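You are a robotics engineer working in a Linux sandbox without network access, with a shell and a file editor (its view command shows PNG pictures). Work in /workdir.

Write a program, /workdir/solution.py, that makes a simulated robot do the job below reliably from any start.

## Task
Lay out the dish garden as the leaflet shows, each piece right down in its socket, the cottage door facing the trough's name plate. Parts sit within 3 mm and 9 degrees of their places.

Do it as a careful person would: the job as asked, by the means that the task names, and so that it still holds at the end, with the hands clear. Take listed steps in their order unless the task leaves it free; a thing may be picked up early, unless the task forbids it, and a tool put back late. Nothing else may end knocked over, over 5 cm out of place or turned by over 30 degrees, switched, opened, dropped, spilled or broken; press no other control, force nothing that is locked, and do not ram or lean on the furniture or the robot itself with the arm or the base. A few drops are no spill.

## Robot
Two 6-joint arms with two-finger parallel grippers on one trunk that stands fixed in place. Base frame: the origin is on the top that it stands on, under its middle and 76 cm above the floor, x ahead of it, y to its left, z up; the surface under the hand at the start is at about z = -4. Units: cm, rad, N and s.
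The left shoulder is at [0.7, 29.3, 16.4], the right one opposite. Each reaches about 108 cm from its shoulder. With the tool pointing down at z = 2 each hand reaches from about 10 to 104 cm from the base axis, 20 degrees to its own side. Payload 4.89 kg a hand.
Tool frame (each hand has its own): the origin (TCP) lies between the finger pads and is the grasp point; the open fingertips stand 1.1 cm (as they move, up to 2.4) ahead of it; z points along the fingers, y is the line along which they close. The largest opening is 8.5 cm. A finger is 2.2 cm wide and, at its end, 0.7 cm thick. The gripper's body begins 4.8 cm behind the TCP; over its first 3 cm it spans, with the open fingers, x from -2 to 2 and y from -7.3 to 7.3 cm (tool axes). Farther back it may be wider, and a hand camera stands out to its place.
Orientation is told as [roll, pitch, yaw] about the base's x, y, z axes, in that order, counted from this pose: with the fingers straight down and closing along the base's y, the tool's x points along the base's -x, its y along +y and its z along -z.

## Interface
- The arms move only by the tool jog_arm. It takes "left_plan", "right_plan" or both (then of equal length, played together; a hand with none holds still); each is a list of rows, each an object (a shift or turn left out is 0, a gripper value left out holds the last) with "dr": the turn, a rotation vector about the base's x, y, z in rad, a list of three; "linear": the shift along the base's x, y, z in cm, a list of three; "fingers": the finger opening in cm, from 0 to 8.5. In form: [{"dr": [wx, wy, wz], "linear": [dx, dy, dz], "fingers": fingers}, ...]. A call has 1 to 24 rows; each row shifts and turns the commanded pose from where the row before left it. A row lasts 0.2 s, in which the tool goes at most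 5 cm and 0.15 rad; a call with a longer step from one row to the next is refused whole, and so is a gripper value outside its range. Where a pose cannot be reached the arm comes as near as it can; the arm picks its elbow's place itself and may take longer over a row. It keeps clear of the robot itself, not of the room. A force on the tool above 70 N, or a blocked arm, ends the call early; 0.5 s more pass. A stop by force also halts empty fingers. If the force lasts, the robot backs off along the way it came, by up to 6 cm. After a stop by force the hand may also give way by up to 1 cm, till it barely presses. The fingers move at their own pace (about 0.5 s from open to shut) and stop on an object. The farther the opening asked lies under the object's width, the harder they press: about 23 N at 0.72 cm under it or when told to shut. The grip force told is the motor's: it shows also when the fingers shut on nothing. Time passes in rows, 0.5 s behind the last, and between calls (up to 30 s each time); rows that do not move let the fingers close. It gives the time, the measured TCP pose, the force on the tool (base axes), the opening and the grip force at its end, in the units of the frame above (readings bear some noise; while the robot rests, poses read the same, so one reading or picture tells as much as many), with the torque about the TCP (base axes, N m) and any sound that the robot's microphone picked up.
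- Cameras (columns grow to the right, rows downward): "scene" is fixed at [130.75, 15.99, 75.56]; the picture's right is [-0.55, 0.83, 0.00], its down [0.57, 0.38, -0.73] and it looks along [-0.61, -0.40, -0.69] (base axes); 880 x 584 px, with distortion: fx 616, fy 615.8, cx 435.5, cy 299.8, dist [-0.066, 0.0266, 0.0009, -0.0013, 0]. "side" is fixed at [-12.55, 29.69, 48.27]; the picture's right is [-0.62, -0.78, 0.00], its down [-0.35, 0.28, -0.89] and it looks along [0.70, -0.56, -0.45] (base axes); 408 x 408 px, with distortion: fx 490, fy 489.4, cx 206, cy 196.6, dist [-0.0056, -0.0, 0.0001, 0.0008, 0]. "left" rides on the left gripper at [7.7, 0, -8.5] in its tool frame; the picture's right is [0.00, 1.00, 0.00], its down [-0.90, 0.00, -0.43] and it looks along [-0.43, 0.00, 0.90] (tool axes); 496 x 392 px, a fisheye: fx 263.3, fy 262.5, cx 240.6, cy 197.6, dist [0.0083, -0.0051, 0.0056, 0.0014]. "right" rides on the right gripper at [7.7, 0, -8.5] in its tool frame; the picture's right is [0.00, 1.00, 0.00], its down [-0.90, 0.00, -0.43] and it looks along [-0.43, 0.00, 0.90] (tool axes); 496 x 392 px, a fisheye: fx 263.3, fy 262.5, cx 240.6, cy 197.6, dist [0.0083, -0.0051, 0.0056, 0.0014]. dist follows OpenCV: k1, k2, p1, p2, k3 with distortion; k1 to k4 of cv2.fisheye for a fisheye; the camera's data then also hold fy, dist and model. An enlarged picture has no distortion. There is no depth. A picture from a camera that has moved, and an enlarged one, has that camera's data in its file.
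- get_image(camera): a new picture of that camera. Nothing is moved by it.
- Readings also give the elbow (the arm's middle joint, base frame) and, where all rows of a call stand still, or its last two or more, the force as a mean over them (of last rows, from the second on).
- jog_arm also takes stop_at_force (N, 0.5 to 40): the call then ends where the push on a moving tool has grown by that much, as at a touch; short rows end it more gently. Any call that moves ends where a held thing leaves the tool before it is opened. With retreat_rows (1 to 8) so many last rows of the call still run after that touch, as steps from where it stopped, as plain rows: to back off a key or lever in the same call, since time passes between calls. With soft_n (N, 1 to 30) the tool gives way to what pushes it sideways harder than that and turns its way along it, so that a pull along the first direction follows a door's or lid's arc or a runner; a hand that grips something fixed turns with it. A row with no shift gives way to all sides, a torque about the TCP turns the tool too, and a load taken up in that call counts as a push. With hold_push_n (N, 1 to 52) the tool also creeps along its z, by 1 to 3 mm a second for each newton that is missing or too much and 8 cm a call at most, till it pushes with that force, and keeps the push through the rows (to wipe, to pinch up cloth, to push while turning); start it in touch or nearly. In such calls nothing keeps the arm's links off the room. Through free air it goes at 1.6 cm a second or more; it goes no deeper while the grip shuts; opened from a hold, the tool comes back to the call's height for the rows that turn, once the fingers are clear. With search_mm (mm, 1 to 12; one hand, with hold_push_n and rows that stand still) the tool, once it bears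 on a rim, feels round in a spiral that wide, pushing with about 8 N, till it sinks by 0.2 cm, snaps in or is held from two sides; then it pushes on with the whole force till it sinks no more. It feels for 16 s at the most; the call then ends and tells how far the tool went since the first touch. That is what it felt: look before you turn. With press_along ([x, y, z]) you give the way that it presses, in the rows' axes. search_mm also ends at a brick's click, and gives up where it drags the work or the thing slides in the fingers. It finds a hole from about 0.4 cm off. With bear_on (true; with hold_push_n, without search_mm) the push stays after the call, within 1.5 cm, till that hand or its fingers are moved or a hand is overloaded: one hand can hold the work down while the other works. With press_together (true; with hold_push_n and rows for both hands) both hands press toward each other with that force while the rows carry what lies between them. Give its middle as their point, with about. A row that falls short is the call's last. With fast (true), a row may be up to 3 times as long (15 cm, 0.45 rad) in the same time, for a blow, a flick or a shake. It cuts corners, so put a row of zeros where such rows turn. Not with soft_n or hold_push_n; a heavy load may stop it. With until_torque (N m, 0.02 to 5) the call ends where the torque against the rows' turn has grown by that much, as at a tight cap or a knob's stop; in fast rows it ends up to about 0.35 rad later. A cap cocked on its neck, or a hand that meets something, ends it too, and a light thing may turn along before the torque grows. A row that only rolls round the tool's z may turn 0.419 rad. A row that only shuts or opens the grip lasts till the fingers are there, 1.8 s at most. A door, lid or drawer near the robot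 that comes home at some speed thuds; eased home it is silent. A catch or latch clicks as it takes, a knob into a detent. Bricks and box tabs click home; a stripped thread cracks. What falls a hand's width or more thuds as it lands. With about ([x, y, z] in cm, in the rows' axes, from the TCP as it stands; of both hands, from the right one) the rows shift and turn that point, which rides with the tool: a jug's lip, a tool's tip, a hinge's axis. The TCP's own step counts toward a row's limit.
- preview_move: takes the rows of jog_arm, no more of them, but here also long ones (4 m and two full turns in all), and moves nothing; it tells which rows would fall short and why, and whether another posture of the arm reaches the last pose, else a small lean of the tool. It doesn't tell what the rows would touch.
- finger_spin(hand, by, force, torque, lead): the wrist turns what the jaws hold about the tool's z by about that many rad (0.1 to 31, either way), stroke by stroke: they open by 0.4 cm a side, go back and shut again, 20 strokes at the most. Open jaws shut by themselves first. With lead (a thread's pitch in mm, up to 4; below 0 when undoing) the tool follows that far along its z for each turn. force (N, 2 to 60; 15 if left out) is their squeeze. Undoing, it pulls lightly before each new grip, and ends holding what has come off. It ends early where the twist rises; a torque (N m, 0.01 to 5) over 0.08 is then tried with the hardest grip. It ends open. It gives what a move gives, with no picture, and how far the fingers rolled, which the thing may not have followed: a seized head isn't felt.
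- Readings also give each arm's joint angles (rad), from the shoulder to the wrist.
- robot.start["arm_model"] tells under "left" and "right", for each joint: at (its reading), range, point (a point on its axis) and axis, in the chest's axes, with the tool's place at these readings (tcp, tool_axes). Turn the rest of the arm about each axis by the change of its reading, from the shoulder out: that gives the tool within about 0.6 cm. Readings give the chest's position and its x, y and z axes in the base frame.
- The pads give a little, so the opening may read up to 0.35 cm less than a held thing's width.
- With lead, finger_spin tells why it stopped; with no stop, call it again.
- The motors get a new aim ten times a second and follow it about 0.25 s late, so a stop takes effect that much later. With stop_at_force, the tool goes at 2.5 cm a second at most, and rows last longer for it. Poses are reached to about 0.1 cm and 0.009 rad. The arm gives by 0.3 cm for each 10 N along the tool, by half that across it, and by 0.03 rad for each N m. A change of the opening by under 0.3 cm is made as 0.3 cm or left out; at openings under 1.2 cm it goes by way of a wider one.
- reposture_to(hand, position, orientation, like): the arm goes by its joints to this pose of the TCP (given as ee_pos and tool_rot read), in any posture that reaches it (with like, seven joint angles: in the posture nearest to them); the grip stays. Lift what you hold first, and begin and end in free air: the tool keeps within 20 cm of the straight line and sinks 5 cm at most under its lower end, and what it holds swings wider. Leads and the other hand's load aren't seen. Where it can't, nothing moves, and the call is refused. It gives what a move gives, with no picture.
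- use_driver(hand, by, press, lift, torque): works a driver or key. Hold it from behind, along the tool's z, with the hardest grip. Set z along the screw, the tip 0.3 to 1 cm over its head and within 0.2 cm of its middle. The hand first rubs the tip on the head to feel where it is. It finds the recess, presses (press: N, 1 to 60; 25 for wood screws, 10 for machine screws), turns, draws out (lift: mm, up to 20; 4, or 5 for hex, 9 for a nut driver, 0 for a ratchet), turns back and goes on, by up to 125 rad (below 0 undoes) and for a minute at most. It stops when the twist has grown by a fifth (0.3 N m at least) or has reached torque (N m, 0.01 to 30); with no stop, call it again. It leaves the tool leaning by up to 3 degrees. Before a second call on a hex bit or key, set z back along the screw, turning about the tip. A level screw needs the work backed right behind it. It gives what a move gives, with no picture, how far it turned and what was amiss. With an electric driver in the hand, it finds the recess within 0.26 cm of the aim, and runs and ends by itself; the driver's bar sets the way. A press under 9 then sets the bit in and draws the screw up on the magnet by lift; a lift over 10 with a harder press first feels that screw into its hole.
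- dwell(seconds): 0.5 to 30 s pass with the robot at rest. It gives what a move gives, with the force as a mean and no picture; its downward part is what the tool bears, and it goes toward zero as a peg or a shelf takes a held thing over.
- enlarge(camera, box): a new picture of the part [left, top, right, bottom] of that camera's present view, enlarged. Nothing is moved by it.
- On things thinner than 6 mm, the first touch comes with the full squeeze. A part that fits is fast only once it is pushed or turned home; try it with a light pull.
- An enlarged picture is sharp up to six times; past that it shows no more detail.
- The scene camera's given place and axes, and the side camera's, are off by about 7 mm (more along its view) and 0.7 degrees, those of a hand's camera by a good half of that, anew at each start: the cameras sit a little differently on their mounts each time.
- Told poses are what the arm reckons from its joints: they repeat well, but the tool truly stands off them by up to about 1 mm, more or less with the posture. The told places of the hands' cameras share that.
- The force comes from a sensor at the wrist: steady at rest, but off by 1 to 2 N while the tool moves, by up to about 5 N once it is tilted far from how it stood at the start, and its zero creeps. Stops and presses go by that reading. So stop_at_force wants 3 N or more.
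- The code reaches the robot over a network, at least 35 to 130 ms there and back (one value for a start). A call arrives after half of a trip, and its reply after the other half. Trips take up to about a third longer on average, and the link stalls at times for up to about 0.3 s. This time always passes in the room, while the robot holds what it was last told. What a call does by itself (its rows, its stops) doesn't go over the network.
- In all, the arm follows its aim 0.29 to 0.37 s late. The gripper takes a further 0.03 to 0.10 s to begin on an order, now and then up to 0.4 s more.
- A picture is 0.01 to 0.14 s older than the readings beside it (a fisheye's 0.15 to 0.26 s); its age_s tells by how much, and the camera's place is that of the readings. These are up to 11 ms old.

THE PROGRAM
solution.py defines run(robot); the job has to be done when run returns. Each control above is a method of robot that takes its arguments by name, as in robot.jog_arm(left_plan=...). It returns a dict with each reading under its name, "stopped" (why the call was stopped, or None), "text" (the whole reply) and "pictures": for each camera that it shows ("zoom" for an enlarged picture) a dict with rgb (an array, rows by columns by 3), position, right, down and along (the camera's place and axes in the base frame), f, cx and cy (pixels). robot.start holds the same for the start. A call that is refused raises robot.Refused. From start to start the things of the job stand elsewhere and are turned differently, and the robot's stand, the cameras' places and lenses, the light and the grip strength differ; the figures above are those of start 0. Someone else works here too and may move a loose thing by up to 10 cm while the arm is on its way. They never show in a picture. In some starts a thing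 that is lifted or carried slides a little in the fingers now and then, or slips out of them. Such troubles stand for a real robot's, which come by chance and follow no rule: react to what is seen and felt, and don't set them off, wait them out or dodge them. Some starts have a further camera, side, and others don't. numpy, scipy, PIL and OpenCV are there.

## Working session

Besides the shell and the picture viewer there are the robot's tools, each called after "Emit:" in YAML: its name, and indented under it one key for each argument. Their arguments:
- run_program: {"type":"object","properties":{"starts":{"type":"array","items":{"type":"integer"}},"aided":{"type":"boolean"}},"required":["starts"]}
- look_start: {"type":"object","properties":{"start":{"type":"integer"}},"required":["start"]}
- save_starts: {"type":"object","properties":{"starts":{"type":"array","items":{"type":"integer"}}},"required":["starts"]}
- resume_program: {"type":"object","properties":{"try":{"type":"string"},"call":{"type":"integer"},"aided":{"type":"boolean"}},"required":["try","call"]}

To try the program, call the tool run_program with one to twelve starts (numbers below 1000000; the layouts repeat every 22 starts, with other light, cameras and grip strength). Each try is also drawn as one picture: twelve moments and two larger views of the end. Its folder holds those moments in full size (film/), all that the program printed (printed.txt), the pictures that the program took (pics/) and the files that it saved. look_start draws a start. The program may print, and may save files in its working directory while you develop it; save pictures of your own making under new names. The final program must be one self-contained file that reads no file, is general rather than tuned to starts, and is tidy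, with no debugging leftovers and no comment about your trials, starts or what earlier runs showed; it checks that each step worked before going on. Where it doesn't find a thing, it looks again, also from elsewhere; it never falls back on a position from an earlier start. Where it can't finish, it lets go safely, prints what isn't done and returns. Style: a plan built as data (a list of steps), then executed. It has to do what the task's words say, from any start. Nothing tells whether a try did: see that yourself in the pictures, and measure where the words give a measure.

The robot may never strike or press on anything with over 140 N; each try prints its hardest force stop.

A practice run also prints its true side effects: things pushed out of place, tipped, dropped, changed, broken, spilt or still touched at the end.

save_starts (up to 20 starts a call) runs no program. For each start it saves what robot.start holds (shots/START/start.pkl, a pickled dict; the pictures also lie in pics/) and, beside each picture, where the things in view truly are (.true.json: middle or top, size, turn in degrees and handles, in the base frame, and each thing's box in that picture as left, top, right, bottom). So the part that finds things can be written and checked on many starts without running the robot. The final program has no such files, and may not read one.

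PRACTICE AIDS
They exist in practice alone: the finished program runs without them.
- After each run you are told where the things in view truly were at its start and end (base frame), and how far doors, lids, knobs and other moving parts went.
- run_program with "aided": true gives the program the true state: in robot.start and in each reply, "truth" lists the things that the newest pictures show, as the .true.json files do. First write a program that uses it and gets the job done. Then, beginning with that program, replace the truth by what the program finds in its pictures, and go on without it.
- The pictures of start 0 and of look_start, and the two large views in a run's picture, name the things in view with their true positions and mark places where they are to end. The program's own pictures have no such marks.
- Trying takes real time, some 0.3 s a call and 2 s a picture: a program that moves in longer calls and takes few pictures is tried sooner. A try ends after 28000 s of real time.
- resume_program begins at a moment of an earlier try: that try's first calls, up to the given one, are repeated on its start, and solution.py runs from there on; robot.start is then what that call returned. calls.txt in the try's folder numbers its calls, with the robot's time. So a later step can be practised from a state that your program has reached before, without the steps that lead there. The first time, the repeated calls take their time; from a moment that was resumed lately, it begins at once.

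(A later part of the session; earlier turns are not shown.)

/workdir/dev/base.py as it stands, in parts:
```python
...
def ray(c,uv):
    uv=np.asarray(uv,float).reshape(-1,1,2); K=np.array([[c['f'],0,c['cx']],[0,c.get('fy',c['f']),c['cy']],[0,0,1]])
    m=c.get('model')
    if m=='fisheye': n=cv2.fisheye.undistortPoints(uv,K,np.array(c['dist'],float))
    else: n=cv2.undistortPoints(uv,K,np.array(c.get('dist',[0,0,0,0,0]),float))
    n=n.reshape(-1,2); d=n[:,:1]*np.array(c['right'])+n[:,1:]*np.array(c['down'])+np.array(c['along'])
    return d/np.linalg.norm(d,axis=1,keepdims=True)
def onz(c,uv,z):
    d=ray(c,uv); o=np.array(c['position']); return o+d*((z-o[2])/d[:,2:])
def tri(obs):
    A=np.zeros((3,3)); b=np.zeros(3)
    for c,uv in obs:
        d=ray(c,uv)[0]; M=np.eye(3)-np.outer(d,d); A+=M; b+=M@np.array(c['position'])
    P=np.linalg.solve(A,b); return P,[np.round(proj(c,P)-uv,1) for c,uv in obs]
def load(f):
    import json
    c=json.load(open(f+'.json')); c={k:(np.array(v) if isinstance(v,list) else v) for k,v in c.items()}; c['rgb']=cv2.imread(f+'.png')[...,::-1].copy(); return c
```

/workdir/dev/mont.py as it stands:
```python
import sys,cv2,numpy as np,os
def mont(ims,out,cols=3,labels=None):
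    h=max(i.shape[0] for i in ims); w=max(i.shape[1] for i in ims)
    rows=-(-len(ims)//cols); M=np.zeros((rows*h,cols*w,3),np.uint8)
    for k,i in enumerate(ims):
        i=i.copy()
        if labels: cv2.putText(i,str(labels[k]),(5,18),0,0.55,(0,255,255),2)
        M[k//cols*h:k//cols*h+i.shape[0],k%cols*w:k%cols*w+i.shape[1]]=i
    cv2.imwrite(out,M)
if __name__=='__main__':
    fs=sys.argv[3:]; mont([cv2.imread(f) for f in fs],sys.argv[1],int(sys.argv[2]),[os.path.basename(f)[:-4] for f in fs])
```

Emit:
run_program:
  starts: [0,8,5]

```text
start 0: the program ran to its end; ended at 35 s after 34 calls; force stops 0; side effects: none; picture: runs/005_start0/film.png
truly, at the start (base frame, cm): cottage middle [48.5, -31.8, -0.7], turned -180.0 degrees; cottage roof middle [61.2, -14.4, -1.1], turned -57.0 degrees; cottage chimney middle [35.3, -23.7, -1.1], turned -9.0 degrees; plug fern middle [102.7, -40.3, -2.5], turned -37.0 degrees; garden toadstool middle [63.3, -4.7, -0.7], turned 103.0 degrees; picket fence middle [40.5, -24.5, -0.8], turned -180.0 degrees; wishing well middle [50.1, -0.9, -1.3], turned -122.0 degrees; plug nerve plant middle [105.8, -18.6, -0.3], turned 171.0 degrees; lantern post middle [53.8, -23.0, -0.6], turned -140.0 degrees; picket fence middle [40.5, -17.4, -0.8], turned 180.0 degrees; garden bridge middle [60.8, -28.3, -0.9], turned 23.0 degrees; lantern firebox middle [94.2, -37.9, -2.9], turned -175.0 degrees; garden toadstool middle [22.4, -23.9, -1.9], turned 147.0 degrees; plug echeveria middle [41.1, -38.5, -1.4], turned -36.0 degrees; lantern roof middle [23.5, -10.3, -2.9], turned 147.0 degrees; straw beehive middle [81.7, -7.0, -0.8], turned -170.0 degrees
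truly, at the end (base frame, cm): cottage middle [48.5, -31.8, -0.7], turned -180.0 degrees; cottage roof middle [61.2, -14.4, -1.1], turned -57.0 degrees; cottage chimney middle [35.3, -23.7, -1.1], turned -9.0 degrees; plug fern middle [102.7, -40.3, -2.5], turned -37.0 degrees; garden toadstool middle [63.3, -4.7, -0.7], turned 103.0 degrees; picket fence middle [40.5, -24.5, -0.8], turned -180.0 degrees; wishing well middle [50.1, -0.9, -1.3], turned -122.0 degrees; plug nerve plant middle [105.8, -18.6, -0.3], turned 171.0 degrees; lantern post middle [53.8, -23.0, -0.6], turned -140.0 degrees; picket fence middle [40.5, -17.4, -0.8], turned 180.0 degrees; garden bridge middle [60.8, -28.3, -0.9], turned 23.0 degrees; lantern firebox middle [94.2, -37.9, -2.9], turned -175.0 degrees; garden toadstool middle [22.4, -23.9, -1.9], turned 147.0 degrees; plug echeveria middle [41.1, -38.5, -1.4], turned -36.0 degrees; lantern roof middle [23.5, -10.3, -2.9], turned 147.0 degrees; straw beehive middle [81.7, -7.0, -0.8], turned -170.0 degrees
left [50.06, 9.99, 39.98] [0.003, -0.002, -1.567] [0.38, 0.091, 0.0, 1.342, 1.436, 1.571, -1.187] [9.29, 39.89, 58.69] [-0.4, 0.4, 0.1] 8.53
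left [28.3, 1.96, 34.54] [0.004, -1.129, -1.574] [0.197, -0.517, 0.0, 2.409, 2.288, 0.482, -1.131] [-14.69, 45.37, 53.29] [3.6, 0.5, 1.4] 8.53
right [28.35, -26.55, 26.44] [0.002, 0.0, 1.571] [0.087, -0.644, 0.0, 2.208, 1.562, 1.571, -1.482] [-19.49, -43.5, 50.38] [0.8, -0.4, 0.0] 8.53
right [28.35, -26.55, 26.44] [0.002, 0.0, 1.569] [0.087, -0.644, 0.0, 2.208, 1.562, 1.569, -1.482] [-19.49, -43.5, 50.38] [0.6, -0.2, 0.0] 2.58
right [28.33, -26.56, 26.43] [0.0, -0.002, 0.003] [0.089, -0.648, 0.0, 2.21, 1.564, 1.571, 0.086] [-19.6, -43.61, 50.28] [-0.1, -0.1, -0.3] 2.65
right [28.36, -26.57, 26.42] [-0.002, 0.005, -1.576] [0.084, -0.646, 0.0, 2.21, 1.56, 1.566, 1.66] [-19.6, -43.39, 50.28] [1.1, -0.3, 0.0] 5.03
left [29.9, -1.97, 71.95] [-0.53, -0.948, -1.293] [0.318, -0.058, 0.0, 0.909, 0.799, 0.527, -1.283] [3.48, 42.11, 58.79] [2.6, 0.0, 0.6] 8.53
left [48.24, -6.88, 64.59] [-0.264, -1.098, -1.831] [0.297, 0.644, 0.0, 0.075, 0.237, 0.518, -1.981] [30.19, 33.89, 50.43] [3.6, 0.1, 0.6] 8.53
left [55.03, -5.03, 41.97] [-0.012, -1.309, -1.916] [0.197, 0.319, 0.0, 1.339, 1.124, 0.305, -2.122] [19.0, 38.7, 56.69] [4.5, 0.2, 0.8] 8.53

start 8: the program ran to its end; ended at 33 s after 34 calls; force stops 0; side effects: none; picture: runs/005_start8/film.png
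truly, at the start (base frame, cm): cottage middle [45.5, -31.2, -0.7], turned 153.0 degrees; cottage roof middle [21.6, -25.2, -2.1], turned -50.0 degrees; cottage chimney middle [54.8, -28.3, -1.1], turned -44.0 degrees; plug fern middle [103.3, -19.6, -1.1], turned 177.0 degrees; garden toadstool middle [55.9, -8.8, -0.7], turned 16.0 degrees; picket fence middle [35.5, -24.5, -0.8], turned -180.0 degrees; wishing well middle [27.8, -39.5, -1.3], turned -71.0 degrees; plug nerve plant middle [100.3, -6.8, -0.3], turned -27.0 degrees; lantern post middle [51.3, -27.1, -0.6], turned 177.0 degrees; picket fence middle [35.5, -17.4, -0.8], turned -180.0 degrees; garden bridge middle [40.9, -6.1, -0.9], turned -178.0 degrees; lantern firebox middle [91.6, -0.9, -2.9], turned -67.0 degrees; garden toadstool middle [29.7, -0.6, -1.9], turned 21.0 degrees; plug echeveria middle [31.1, -6.4, -0.2], turned 33.0 degrees; lantern roof middle [48.6, -6.7, -1.7], turned 60.0 degrees; straw beehive middle [88.1, -39.9, -2.8], turned 179.0 degrees
truly, at the end (base frame, cm): cottage middle [45.5, -31.2, -0.7], turned 153.0 degrees; cottage roof middle [21.6, -25.2, -2.1], turned -50.0 degrees; cottage chimney middle [54.8, -28.3, -1.1], turned -44.0 degrees; plug fern middle [103.3, -19.6, -1.1], turned 177.0 degrees; garden toadstool middle [55.9, -8.8, -0.7], turned 16.0 degrees; picket fence middle [35.5, -24.5, -0.8], turned -180.0 degrees; wishing well middle [27.8, -39.5, -1.3], turned -71.0 degrees; plug nerve plant middle [100.3, -6.8, -0.3], turned -27.0 degrees; lantern post middle [51.3, -27.1, -0.6], turned 177.0 degrees; picket fence middle [35.5, -17.4, -0.8], turned -180.0 degrees; garden bridge middle [40.9, -6.1, -0.9], turned -178.0 degrees; lantern firebox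 middle [91.6, -0.9, -2.9], turned -67.0 degrees; garden toadstool middle [29.7, -0.6, -1.9], turned 21.0 degrees; plug echeveria middle [31.1, -6.4, -0.2], turned 33.0 degrees; lantern roof middle [48.6, -6.7, -1.7], turned 60.0 degrees; straw beehive middle [88.1, -39.9, -2.8], turned 179.0 degrees
left [50.04, 10.05, 39.9] [-0.002, -0.005, -1.569] [0.375, 0.091, 0.0, 1.342, 1.433, 1.564, -1.194] [9.32, 39.88, 58.71] [0.0, 0.1, -0.1] 8.53
left [25.2, 2.05, 38.2] [0.003, -1.129, -1.567] [0.223, -0.632, 0.0, 2.368, 2.185, 0.494, -1.073] [-18.61, 46.89, 50.7] [-1.8, -2.0, 0.1] 8.53
right [25.23, -29.5, 30.06] [0.0, 0.0, 1.567] [-0.047, -0.777, 0.0, 2.154, 1.375, 1.571, -1.614] [-23.7, -39.93, 46.71] [-0.2, -0.1, -0.4] 8.53
right [25.23, -29.51, 30.06] [0.0, 0.0, 1.566] [-0.047, -0.778, 0.0, 2.154, 1.375, 1.571, -1.613] [-23.81, -39.9, 46.69] [0.0, 0.1, -0.1] 2.55
right [25.22, -29.52, 30.08] [0.0, -0.002, 0.005] [-0.047, -0.78, 0.0, 2.154, 1.375, 1.571, -0.052] [-23.8, -39.9, 46.61] [-0.2, 0.0, -0.3] 2.55
right [25.22, -29.52, 30.05] [0.002, 0.005, -1.573] [-0.054, -0.782, 0.0, 2.155, 1.374, 1.566, 1.518] [-23.91, -39.7, 46.6] [0.4, 0.0, -0.3] 4.95
left [30.0, -1.98, 71.99] [-0.531, -0.954, -1.299] [0.314, -0.054, 0.0, 0.906, 0.789, 0.522, -1.299] [3.59, 41.99, 58.8] [-3.2, -1.6, -0.7] 8.53
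left [48.24, -6.82, 64.59] [-0.269, -1.096, -1.827] [0.295, 0.66, 0.0, 0.044, 0.22, 0.522, -1.977] [30.7, 33.71, 50.0] [-4.2, -2.1, -0.7] 8.53
left [54.96, -5.05, 42.05] [-0.002, -1.312, -1.924] [0.197, 0.316, 0.0, 1.344, 1.131, 0.3, -2.121] [18.79, 38.69, 56.8] [-4.0, -2.8, 0.5] 8.53

start 5: the program ran to its end; ended at 32 s after 34 calls; force stops 0; side effects: none; picture: runs/005_start5/film.png
truly, at the start (base frame, cm): cottage middle [43.5, -36.8, -0.7], turned -180.0 degrees; cottage roof middle [52.4, -36.1, -1.1], turned 169.0 degrees; cottage chimney middle [46.1, -25.1, -1.1], turned -31.0 degrees; plug fern middle [100.6, -36.7, 0.1], turned -85.0 degrees; garden toadstool middle [22.1, -33.4, -1.9], turned 79.0 degrees; picket fence middle [35.5, -29.5, -0.8], turned -180.0 degrees; wishing well middle [25.8, -9.1, -0.1], turned -161.0 degrees; plug nerve plant middle [91.4, -46.7, -1.5], turned 0.0 degrees; lantern post middle [37.6, -3.3, -3.0], turned -12.0 degrees; picket fence middle [35.5, -22.4, -0.8], turned 180.0 degrees; garden bridge middle [52.3, -18.6, -0.9], turned -154.0 degrees; lantern firebox middle [70.2, -5.6, -2.9], turned 0.0 degrees; garden toadstool middle [17.9, -27.1, -1.9], turned -149.0 degrees; plug echeveria middle [33.8, -44.3, -1.4], turned -34.0 degrees; lantern roof middle [43.4, -7.2, -2.2], turned 28.0 degrees; straw beehive middle [90.3, -38.6, -0.8], turned -53.0 degrees
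truly, at the end (base frame, cm): cottage middle [43.5, -36.8, -0.7], turned -180.0 degrees; cottage roof middle [52.4, -36.1, -1.1], turned 169.0 degrees; cottage chimney middle [46.1, -25.1, -1.1], turned -31.0 degrees; plug fern middle [100.6, -36.7, 0.1], turned -85.0 degrees; garden toadstool middle [22.1, -33.4, -1.9], turned 79.0 degrees; picket fence middle [35.5, -29.5, -0.8], turned -180.0 degrees; wishing well middle [25.8, -9.1, -0.1], turned -161.0 degrees; plug nerve plant middle [91.4, -46.7, -1.5], turned 0.0 degrees; lantern post middle [37.6, -3.3, -3.0], turned -12.0 degrees; picket fence middle [35.5, -22.4, -0.8], turned 180.0 degrees; garden bridge middle [52.3, -18.6, -0.9], turned -154.0 degrees; lantern firebox middle [70.2, -5.6, -2.9], turned 0.0 degrees; garden toadstool middle [17.9, -27.1, -1.9], turned -149.0 degrees; plug echeveria middle [33.8, -44.3, -1.4], turned -34.0 degrees; lantern roof middle [43.4, -7.2, -2.2], turned 28.0 degrees; straw beehive middle [90.3, -38.6, -0.8], turned -53.0 degrees
left [50.06, 9.97, 40.02] [-0.003, -0.001, -1.571] [0.379, 0.094, 0.0, 1.335, 1.428, 1.567, -1.192] [9.48, 39.9, 58.71] [-0.5, -0.7, -0.6] 8.51
left [24.36, 2.0, 39.31] [0.008, -1.136, -1.571] [0.232, -0.656, 0.0, 2.358, 2.178, 0.494, -1.045] [-19.4, 47.31, 50.09] [3.2, 0.4, 2.5] 8.51
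right [24.41, -30.21, 31.22] [0.002, -0.002, 1.573] [-0.091, -0.806, 0.0, 2.129, 1.319, 1.569, -1.663] [-24.51, -38.51, 45.81] [0.3, 0.2, -0.7] 8.51
right [24.4, -30.21, 31.22] [0.002, -0.002, 1.569] [-0.091, -0.808, 0.0, 2.129, 1.319, 1.569, -1.662] [-24.51, -38.51, 45.81] [0.2, 0.2, -0.3] 2.56
right [24.39, -30.22, 31.22] [0.0, -0.001, 0.003] [-0.091, -0.81, 0.0, 2.131, 1.323, 1.571, -0.093] [-24.59, -38.51, 45.72] [-0.4, 0.2, -0.2] 2.56
right [24.38, -30.23, 31.26] [-0.002, -0.002, -1.573] [-0.087, -0.806, 0.0, 2.128, 1.319, 1.574, 1.485] [-24.52, -38.6, 45.81] [0.2, -0.2, -0.2] 4.96
left [30.07, -1.95, 72.01] [-0.526, -0.951, -1.298] [0.316, -0.052, 0.0, 0.902, 0.794, 0.527, -1.29] [3.59, 42.0, 58.81] [3.4, -0.2, 1.7] 8.51
left [48.2, -6.88, 64.65] [-0.267, -1.091, -1.826] [0.297, 0.651, 0.0, 0.058, 0.237, 0.524, -1.965] [30.41, 33.78, 50.19] [2.2, -0.6, 1.4] 8.51
left [55.02, -5.04, 41.99] [0.0, -1.316, -1.922] [0.197, 0.318, 0.0, 1.346, 1.127, 0.297, -2.126] [18.89, 38.7, 56.79] [3.0, -0.4, 2.1] 8.51
```

```bash
cd /workdir; python3 dev/mont.py v/a.png 4 $(ls runs/005_start0/pics/*_zoom.png | head -7); python3 dev/mont.py v/b.png 3 $(ls runs/005_start0/pics/*_zoom.png | tail -6)
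```

```text
(no output)
```

View /workdir/v/a.png

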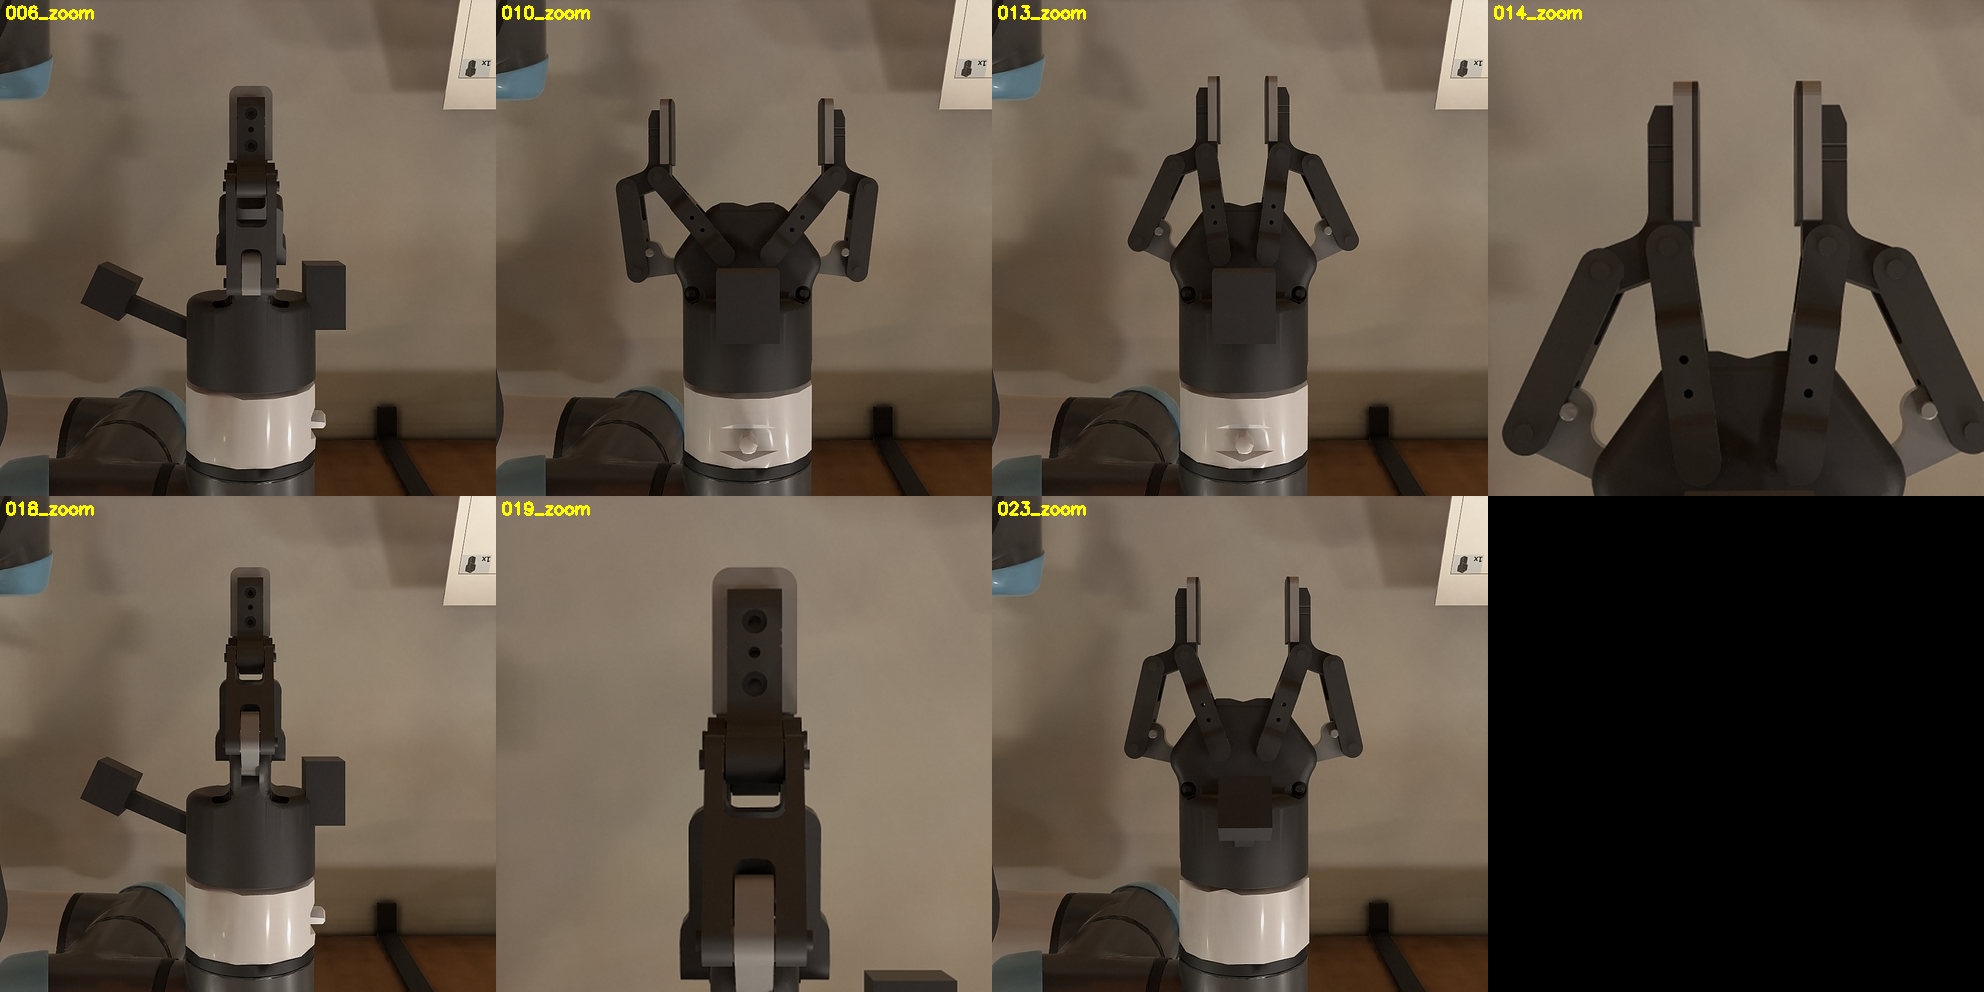

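View /workdir/v/b.png

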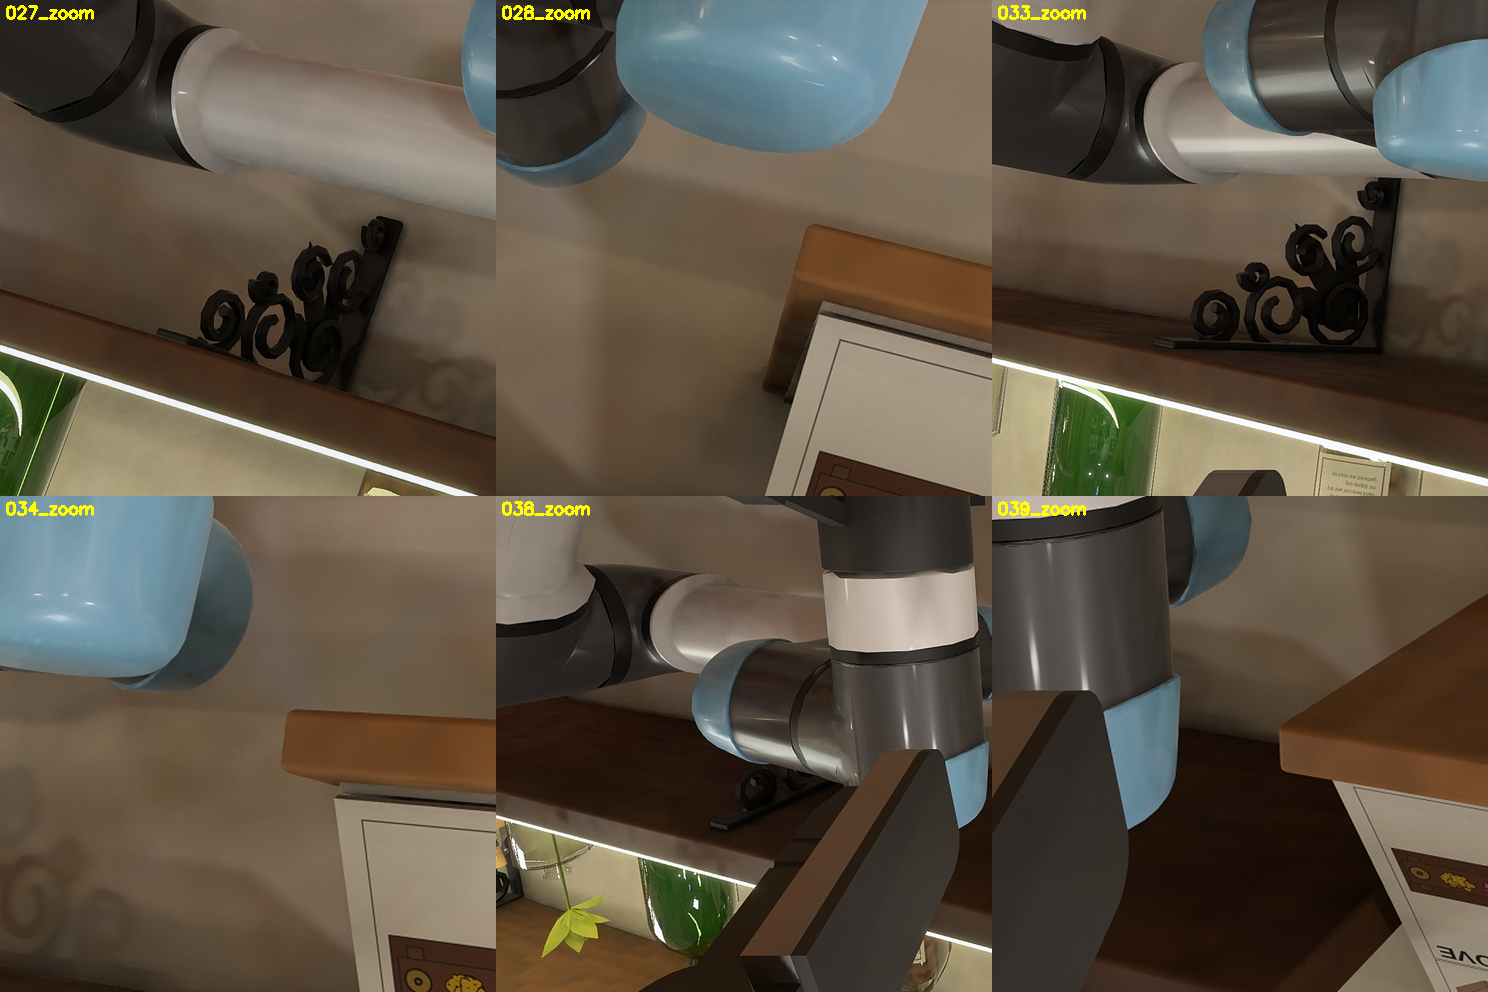

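```bash
cd /workdir; cat > dev/t3.py <<'EOF'
import sys; sys.path.insert(0,'dev'); from base import *
np.set_printoptions(precision=2,suppress=True,linewidth=150)
L=lambda n,r='005_start0':load(f'runs/{r}/pics/{n}_zoom')
def T(name,**k):
    P,e=tri([(L(n[1:]),np.array(uv,float)) for n,uv in k.items()]); print(name,np.round(P,1),np.array(e).ravel())
T('br tip',c027=(158,331),c033=(163,343),c038=(217,330))
T('br scroll1',c027=(220,317),c033=(223,313),c038=(260,290))
T('br scroll2',c027=(263,286),c033=(260,275))
T('br scroll3',c027=(310,268),c033=(314,248))
T('br scroll4',c027=(375,234),c033=(380,193))
T('shelf corner',c028=(314,227),c034=(290,216),c039=(290,233))
T('shelf corner top',c028=(293,280),c034=(284,270),c039=(290,273))
# gripper outline in the tool's plane
def plane(n,pts,y):
    c=L(n); d=ray(c,pts); o=c['position']; P=o+d*((y-o[1])/d[:,1:2]); return P
tcp=np.array([28.35,-26.55,26.44])
for n,pts,dy in(('018',[(250,72),(230,100),(270,100),(80,302),(107,261),(142,276),(125,321),(188,322),(188,338),(304,262),(345,262),(345,329),(187,360),(315,360),(326,420)],0),
   ('014',[(187,82),(212,82),(310,82),(333,82),(160,120),(170,105),(160,220),(112,248),(90,270),(14,435),(260,352),(212,225),(105,480)],1.1),
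   ('010',[(164,99),(179,99),(152,120),(120,186),(132,280),(252,204),(220,268),(283,268),(180,265)],1.1)):
    print(n,(plane(n,pts,tcp[1]+dy)-tcp)[:,[0,2]].round(2).tolist())
EOF
python3 dev/t3.py; python3 dev/mont.py v/b.png 4 $(ls runs/005_start8/pics/*_zoom.png | tail -6|head -4) $(ls runs/005_start5/pics/*_zoom.png | tail -6|head -4)
```

```text
br tip [ -5.8 -36.6  67.2] [ 2.4  3.9 -0.8 -0.9 -1.9 -1. ]
br scroll1 [ -5.2 -40.6  64.8] [ 2.3  2.1 -1.3  0.5 -1.2 -1.3]
br scroll2 [ -5.2 -43.6  61.6] [ 0.1  0.6 -0.2 -0.5]
br scroll3 [ -5.4 -48.5  58.7] [ 0.3  2.6 -0.8 -2.2]
br scroll4 [ -4.9 -54.8  53.1] [ 0.  -0.1  0.1  0.1]
shelf corner [ 31.3 -34.9  55.9] [ 1.9  2.2 -2.8 -0.1  0.2 -1.8]
shelf corner top [ 31.2 -35.2  57.7] [ 2.6 -0.3 -4.6  2.6  1.7 -2.3]
018 [[0.16, -3.15], [-1.04, -1.48], [1.36, -1.47], [-10.03, 10.59], [-8.41, 8.14], [-6.32, 9.04], [-7.34, 11.73], [-3.57, 11.8], [-3.57, 12.75], [3.37, 8.22], [5.83, 8.22], [5.82, 12.23], [-3.64, 14.07], [4.02, 14.09], [4.68, 17.68]]
014 [[-1.79, -2.68], [-1.11, -2.68], [1.56, -2.68], [2.18, -2.68], [-2.53, -1.65], [-2.26, -2.06], [-2.54, 1.07], [-3.84, 1.83], [-4.45, 2.43], [-6.53, 6.92], [0.18, 4.67], [-1.12, 1.21], [-4.05, 8.16]]
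010 [[-4.84, -1.36], [-3.97, -1.36], [-5.54, -0.15], [-7.41, 3.68], [-6.73, 9.15], [0.26, 4.74], [-1.61, 8.46], [2.06, 8.47], [-3.93, 8.28]]
```

View /workdir/v/b.png

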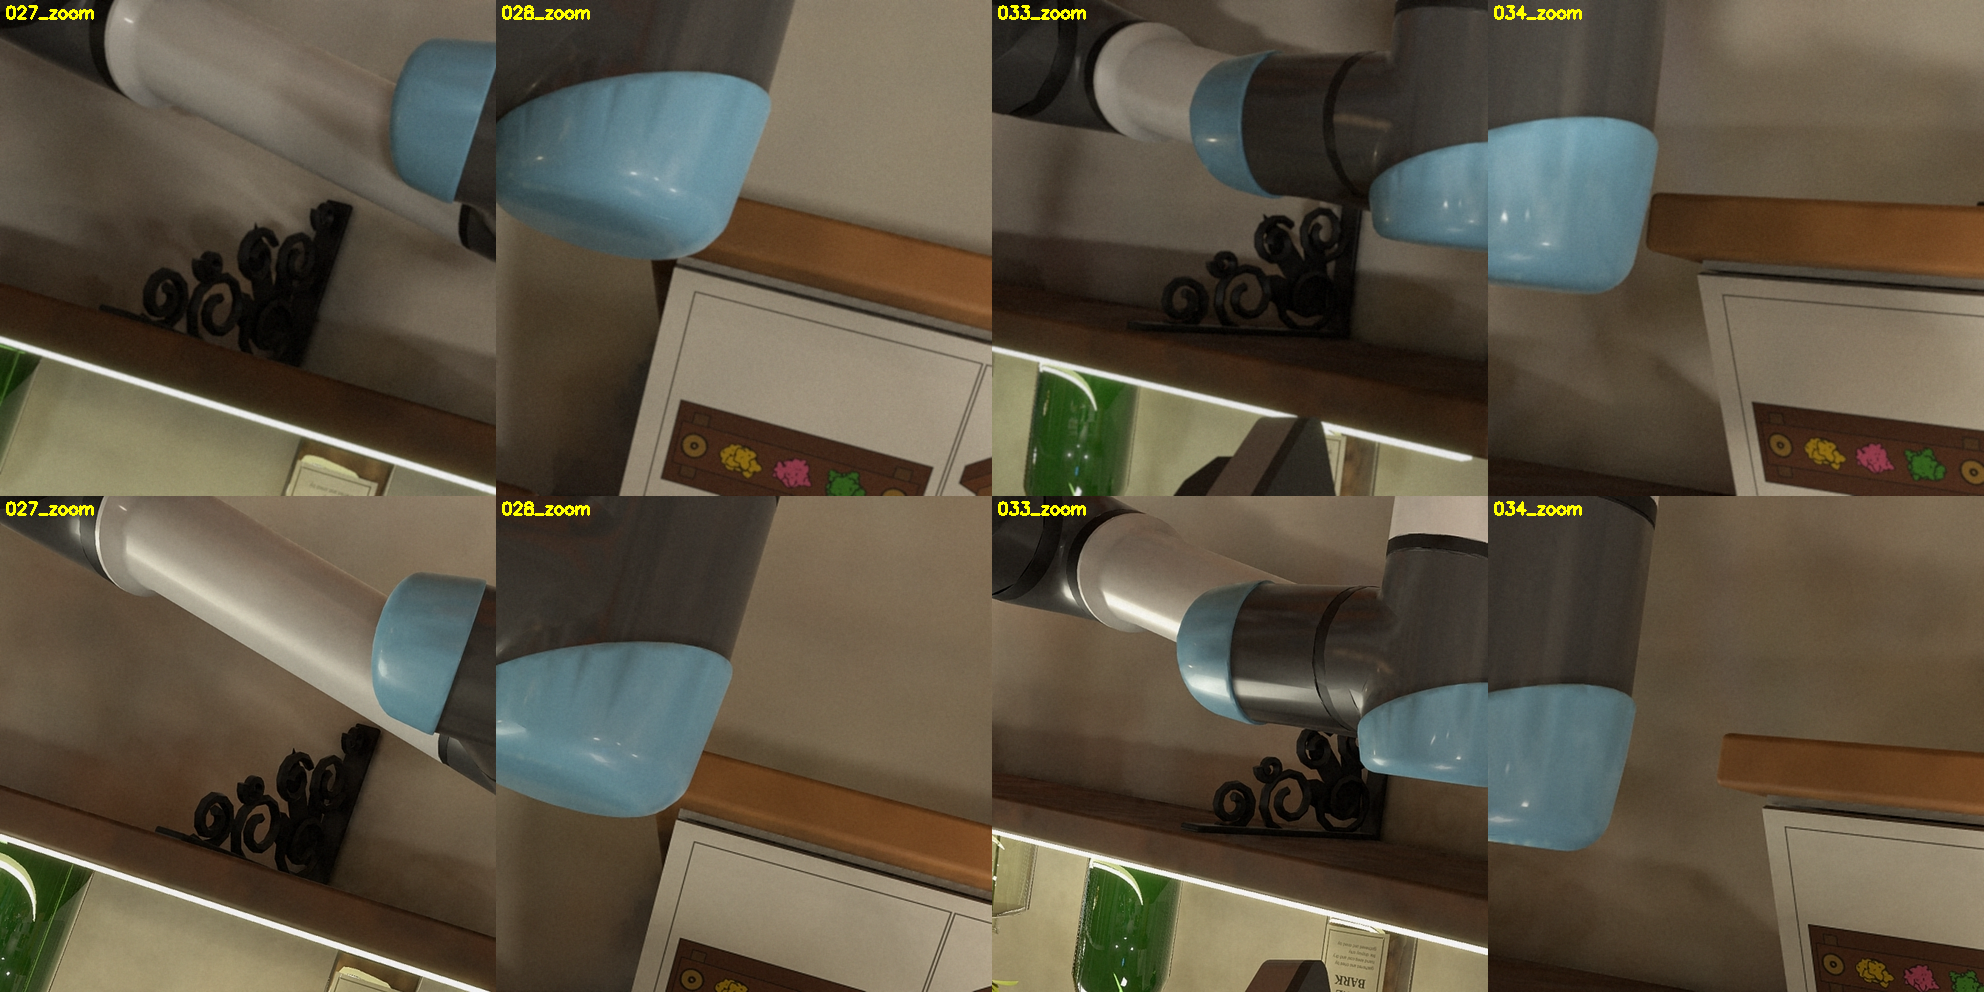

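```bash
cd /workdir; stat -c '%y %n' solution.py runs/005*/ runs/005*/log.pkl runs/005*/film.png runs/004*/film.png; cat runs/005_start0/calls.txt | head -12; free -g; ps aux | head -20; pip list 2>/dev/null | head -50; which gcc cc g++ clang
```

```text
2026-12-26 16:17:05.358611016 +0000 solution.py
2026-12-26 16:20:00.098603169 +0000 runs/005_start0/
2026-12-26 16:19:58.630603235 +0000 runs/005_start5/
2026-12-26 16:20:03.334603024 +0000 runs/005_start8/
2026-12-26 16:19:45.322603832 +0000 runs/005_start0/log.pkl
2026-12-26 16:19:43.970603893 +0000 runs/005_start5/log.pkl
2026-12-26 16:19:48.802603676 +0000 runs/005_start8/log.pkl
1970-01-01 00:00:00.000000000 +0000 runs/005_start0/film.png
1970-01-01 00:00:00.000000000 +0000 runs/005_start5/film.png
1970-01-01 00:00:00.000000000 +0000 runs/005_start8/film.png
1970-01-01 00:00:00.000000000 +0000 runs/004_start0/film.png
1 3.1 s jog_arm
2 5.7 s jog_arm
3 6.8 s dwell
4 6.9 s get_image
5 7.0 s enlarge
6 10.1 s jog_arm
7 11.2 s dwell
8 11.3 s enlarge
9 12.7 s jog_arm
10 14.2 s dwell
11 14.3 s enlarge
12 14.5 s enlarge
               total        used        free      shared  buff/cache   available
Mem:               3           0           3           0           0           3
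Swap:              0           0           0
USER       PID %CPU %MEM    VSZ   RSS TTY      STAT START   TIME COMMAND
root         1  0.4  0.3  64996 12628 ?        S<Ll 15:47   0:09 /process_api --firecracker-init --addr 0.0.0.0:2024 --max-ws-buffer-size 32768 --block-local-connections --log-vsock-port 5002 --control-vsock-port 5001 --listen-vsock-port 2024 --tcp-readiness-only --auth-required
root         2  0.0  0.0      0     0 ?        S    15:47   0:00 [kthreadd]
root         3  0.0  0.0      0     0 ?        S    15:47   0:00 [pool_workqueue_release]
root         4  0.0  0.0      0     0 ?        I<   15:47   0:00 [kworker/R-rcu_gp]
root         5  0.0  0.0      0     0 ?        I<   15:47   0:00 [kworker/R-sync_wq]
root         6  0.0  0.0      0     0 ?        I<   15:47   0:00 [kworker/R-kvfree_rcu_reclaim]
root         7  0.0  0.0      0     0 ?        I<   15:47   0:00 [kworker/R-slub_flushwq]
root         8  0.0  0.0      0     0 ?        I<   15:47   0:00 [kworker/R-netns]
root        10  0.0  0.0      0     0 ?        I<   15:47   0:00 [kworker/0:0H-kblockd]
root        13  0.0  0.0      0     0 ?        I<   15:47   0:00 [kworker/R-mm_percpu_wq]
root        14  0.0  0.0      0     0 ?        S    15:47   0:00 [ksoftirqd/0]
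root        15  0.0  0.0      0     0 ?        I    15:47   0:00 [rcu_preempt]
root        16  0.0  0.0      0     0 ?        S    15:47   0:00 [rcu_exp_par_gp_kthread_worker/0]
root        17  0.0  0.0      0     0 ?        S    15:47   0:00 [rcu_exp_gp_kthread_worker]
root        18  0.0  0.0      0     0 ?        S    15:47   0:00 [migration/0]
root        19  0.0  0.0      0     0 ?        I<   15:47   0:00 [kworker/R-vmap_drain]
root        20  0.0  0.0      0     0 ?        I<   15:47   0:00 [kworker/R-vmap_drain_helpers]
root        21  0.0  0.0      0     0 ?        S    15:47   0:00 [cpuhp/0]
root        22  0.0  0.0      0     0 ?        S    15:47   0:00 [cpuhp/1]which: no gcc in (/usr/local/sbin:/usr/local/bin:/usr/sbin:/usr/bin:/sbin:/bin)
which: no cc in (/usr/local/sbin:/usr/local/bin:/usr/sbin:/usr/bin:/sbin:/bin)
which: no g++ in (/usr/local/sbin:/usr/local/bin:/usr/sbin:/usr/bin:/sbin:/bin)
which: no clang in (/usr/local/sbin:/usr/local/bin:/usr/sbin:/usr/bin:/sbin:/bin)
```

```bash
cd /workdir; cat > dev/t4.py <<'EOF'
import sys; sys.path.insert(0,'dev'); from base import *
np.set_printoptions(precision=1,suppress=True,linewidth=150)
c=load('shots/0/pics/000_scene')
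print('pole base',onz(c,[(703,181)],2.5),onz(c,[(680,181),(727,186)],2.5))
print('board',onz(c,[(238,463),(638,259),(504,201),(417,582)],-2.8))
print('table',onz(c,[(778,294),(440,170),(128,416)],-4))
print('orange',onz(c,[(466,157),(880,325)],0))
c=load('shots/17/pics/000_scene'); print('17 pole',onz(c,[(1420-880,1345-1168)],2.5),'board',onz(c,[(1031-880,1650-1168),(1254-880,1720-1168),(1385-880,1406-1168)],-2.8))
a=load('shots/16/pics/000_scene'); b=load('shots/14/pics/000_scene')
print('16 pole',onz(a,[(646,1385-1168)],2.5))
for s,uv in((5,(1600-880,1170-1168)),(12,(711,55)),(13,(1632-880,5)),(8,(612,660-584)),(2,(683,620-584))):
    c=load(f'shots/{s}/pics/000_scene'); d=ray(c,uv)[0]; o=c['position']; print(s,'pole at y=0',o+d*(-o[1]/d[1]), 'x=0',o+d*(-o[0]/d[0]))
from mont import mont
mont([cv2.resize(cv2.imread(f'shots/{s}/pics/000_{n}.png')[y:y+300,x:x+400],None,fx=1.6,fy=1.6) for s,n,x,y in((5,'scene',480,0),(8,'scene',430,0),(16,'scene',0,284))]+[cv2.imread('runs/005_start0/pics/'+f) for f in sorted(__import__('os').listdir('runs/005_start0/pics')) if f.endswith('left.png')][1:4],'v/a.png',3)
EOF
python3 dev/t4.py
```

```text
pole base [[1.7 1.8 2.5]] [[ 4.6 -2.5  2.5]
 [ 0.7  6.8  2.5]]
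board [[106.3 -34.6  -2.8]
 [ 29.2  -2.2  -2.8]
 [ 26.3 -34.6  -2.8]
 [106.   -3.1  -2.8]]
table [[ 22.5  24.2  -4. ]
 [ 21.6 -54.7  -4. ]
 [109.8 -56.3  -4. ]]
orange [[ 18.8 -49.2   0. ]
 [ 26.2  41.    0. ]]
17 pole [[ 1.9 -1.4  2.5]] board [[100.7 -37.1  -2.8]
 [101.1  -5.2  -2.8]
 [ 24.3  -5.2  -2.8]]
16 pole [[3.4 1.4 2.5]]
5 pole at y=0 [20.7  0.  58.9] x=0 [ 0.  -5.6 53.4]
12 pole at y=0 [ 9.3  0.  41.2] x=0 [ 0.  -1.8 39.2]
13 pole at y=0 [-2.7  0.  39.7] x=0 [ 0.   0.7 40.4]
8 pole at y=0 [-20.9   0.   15.6] x=0 [ 0.   4.  27.4]
2 pole at y=0 [ 1.3  0.  36.5] x=0 [ 0.  -0.2 36.1]
```

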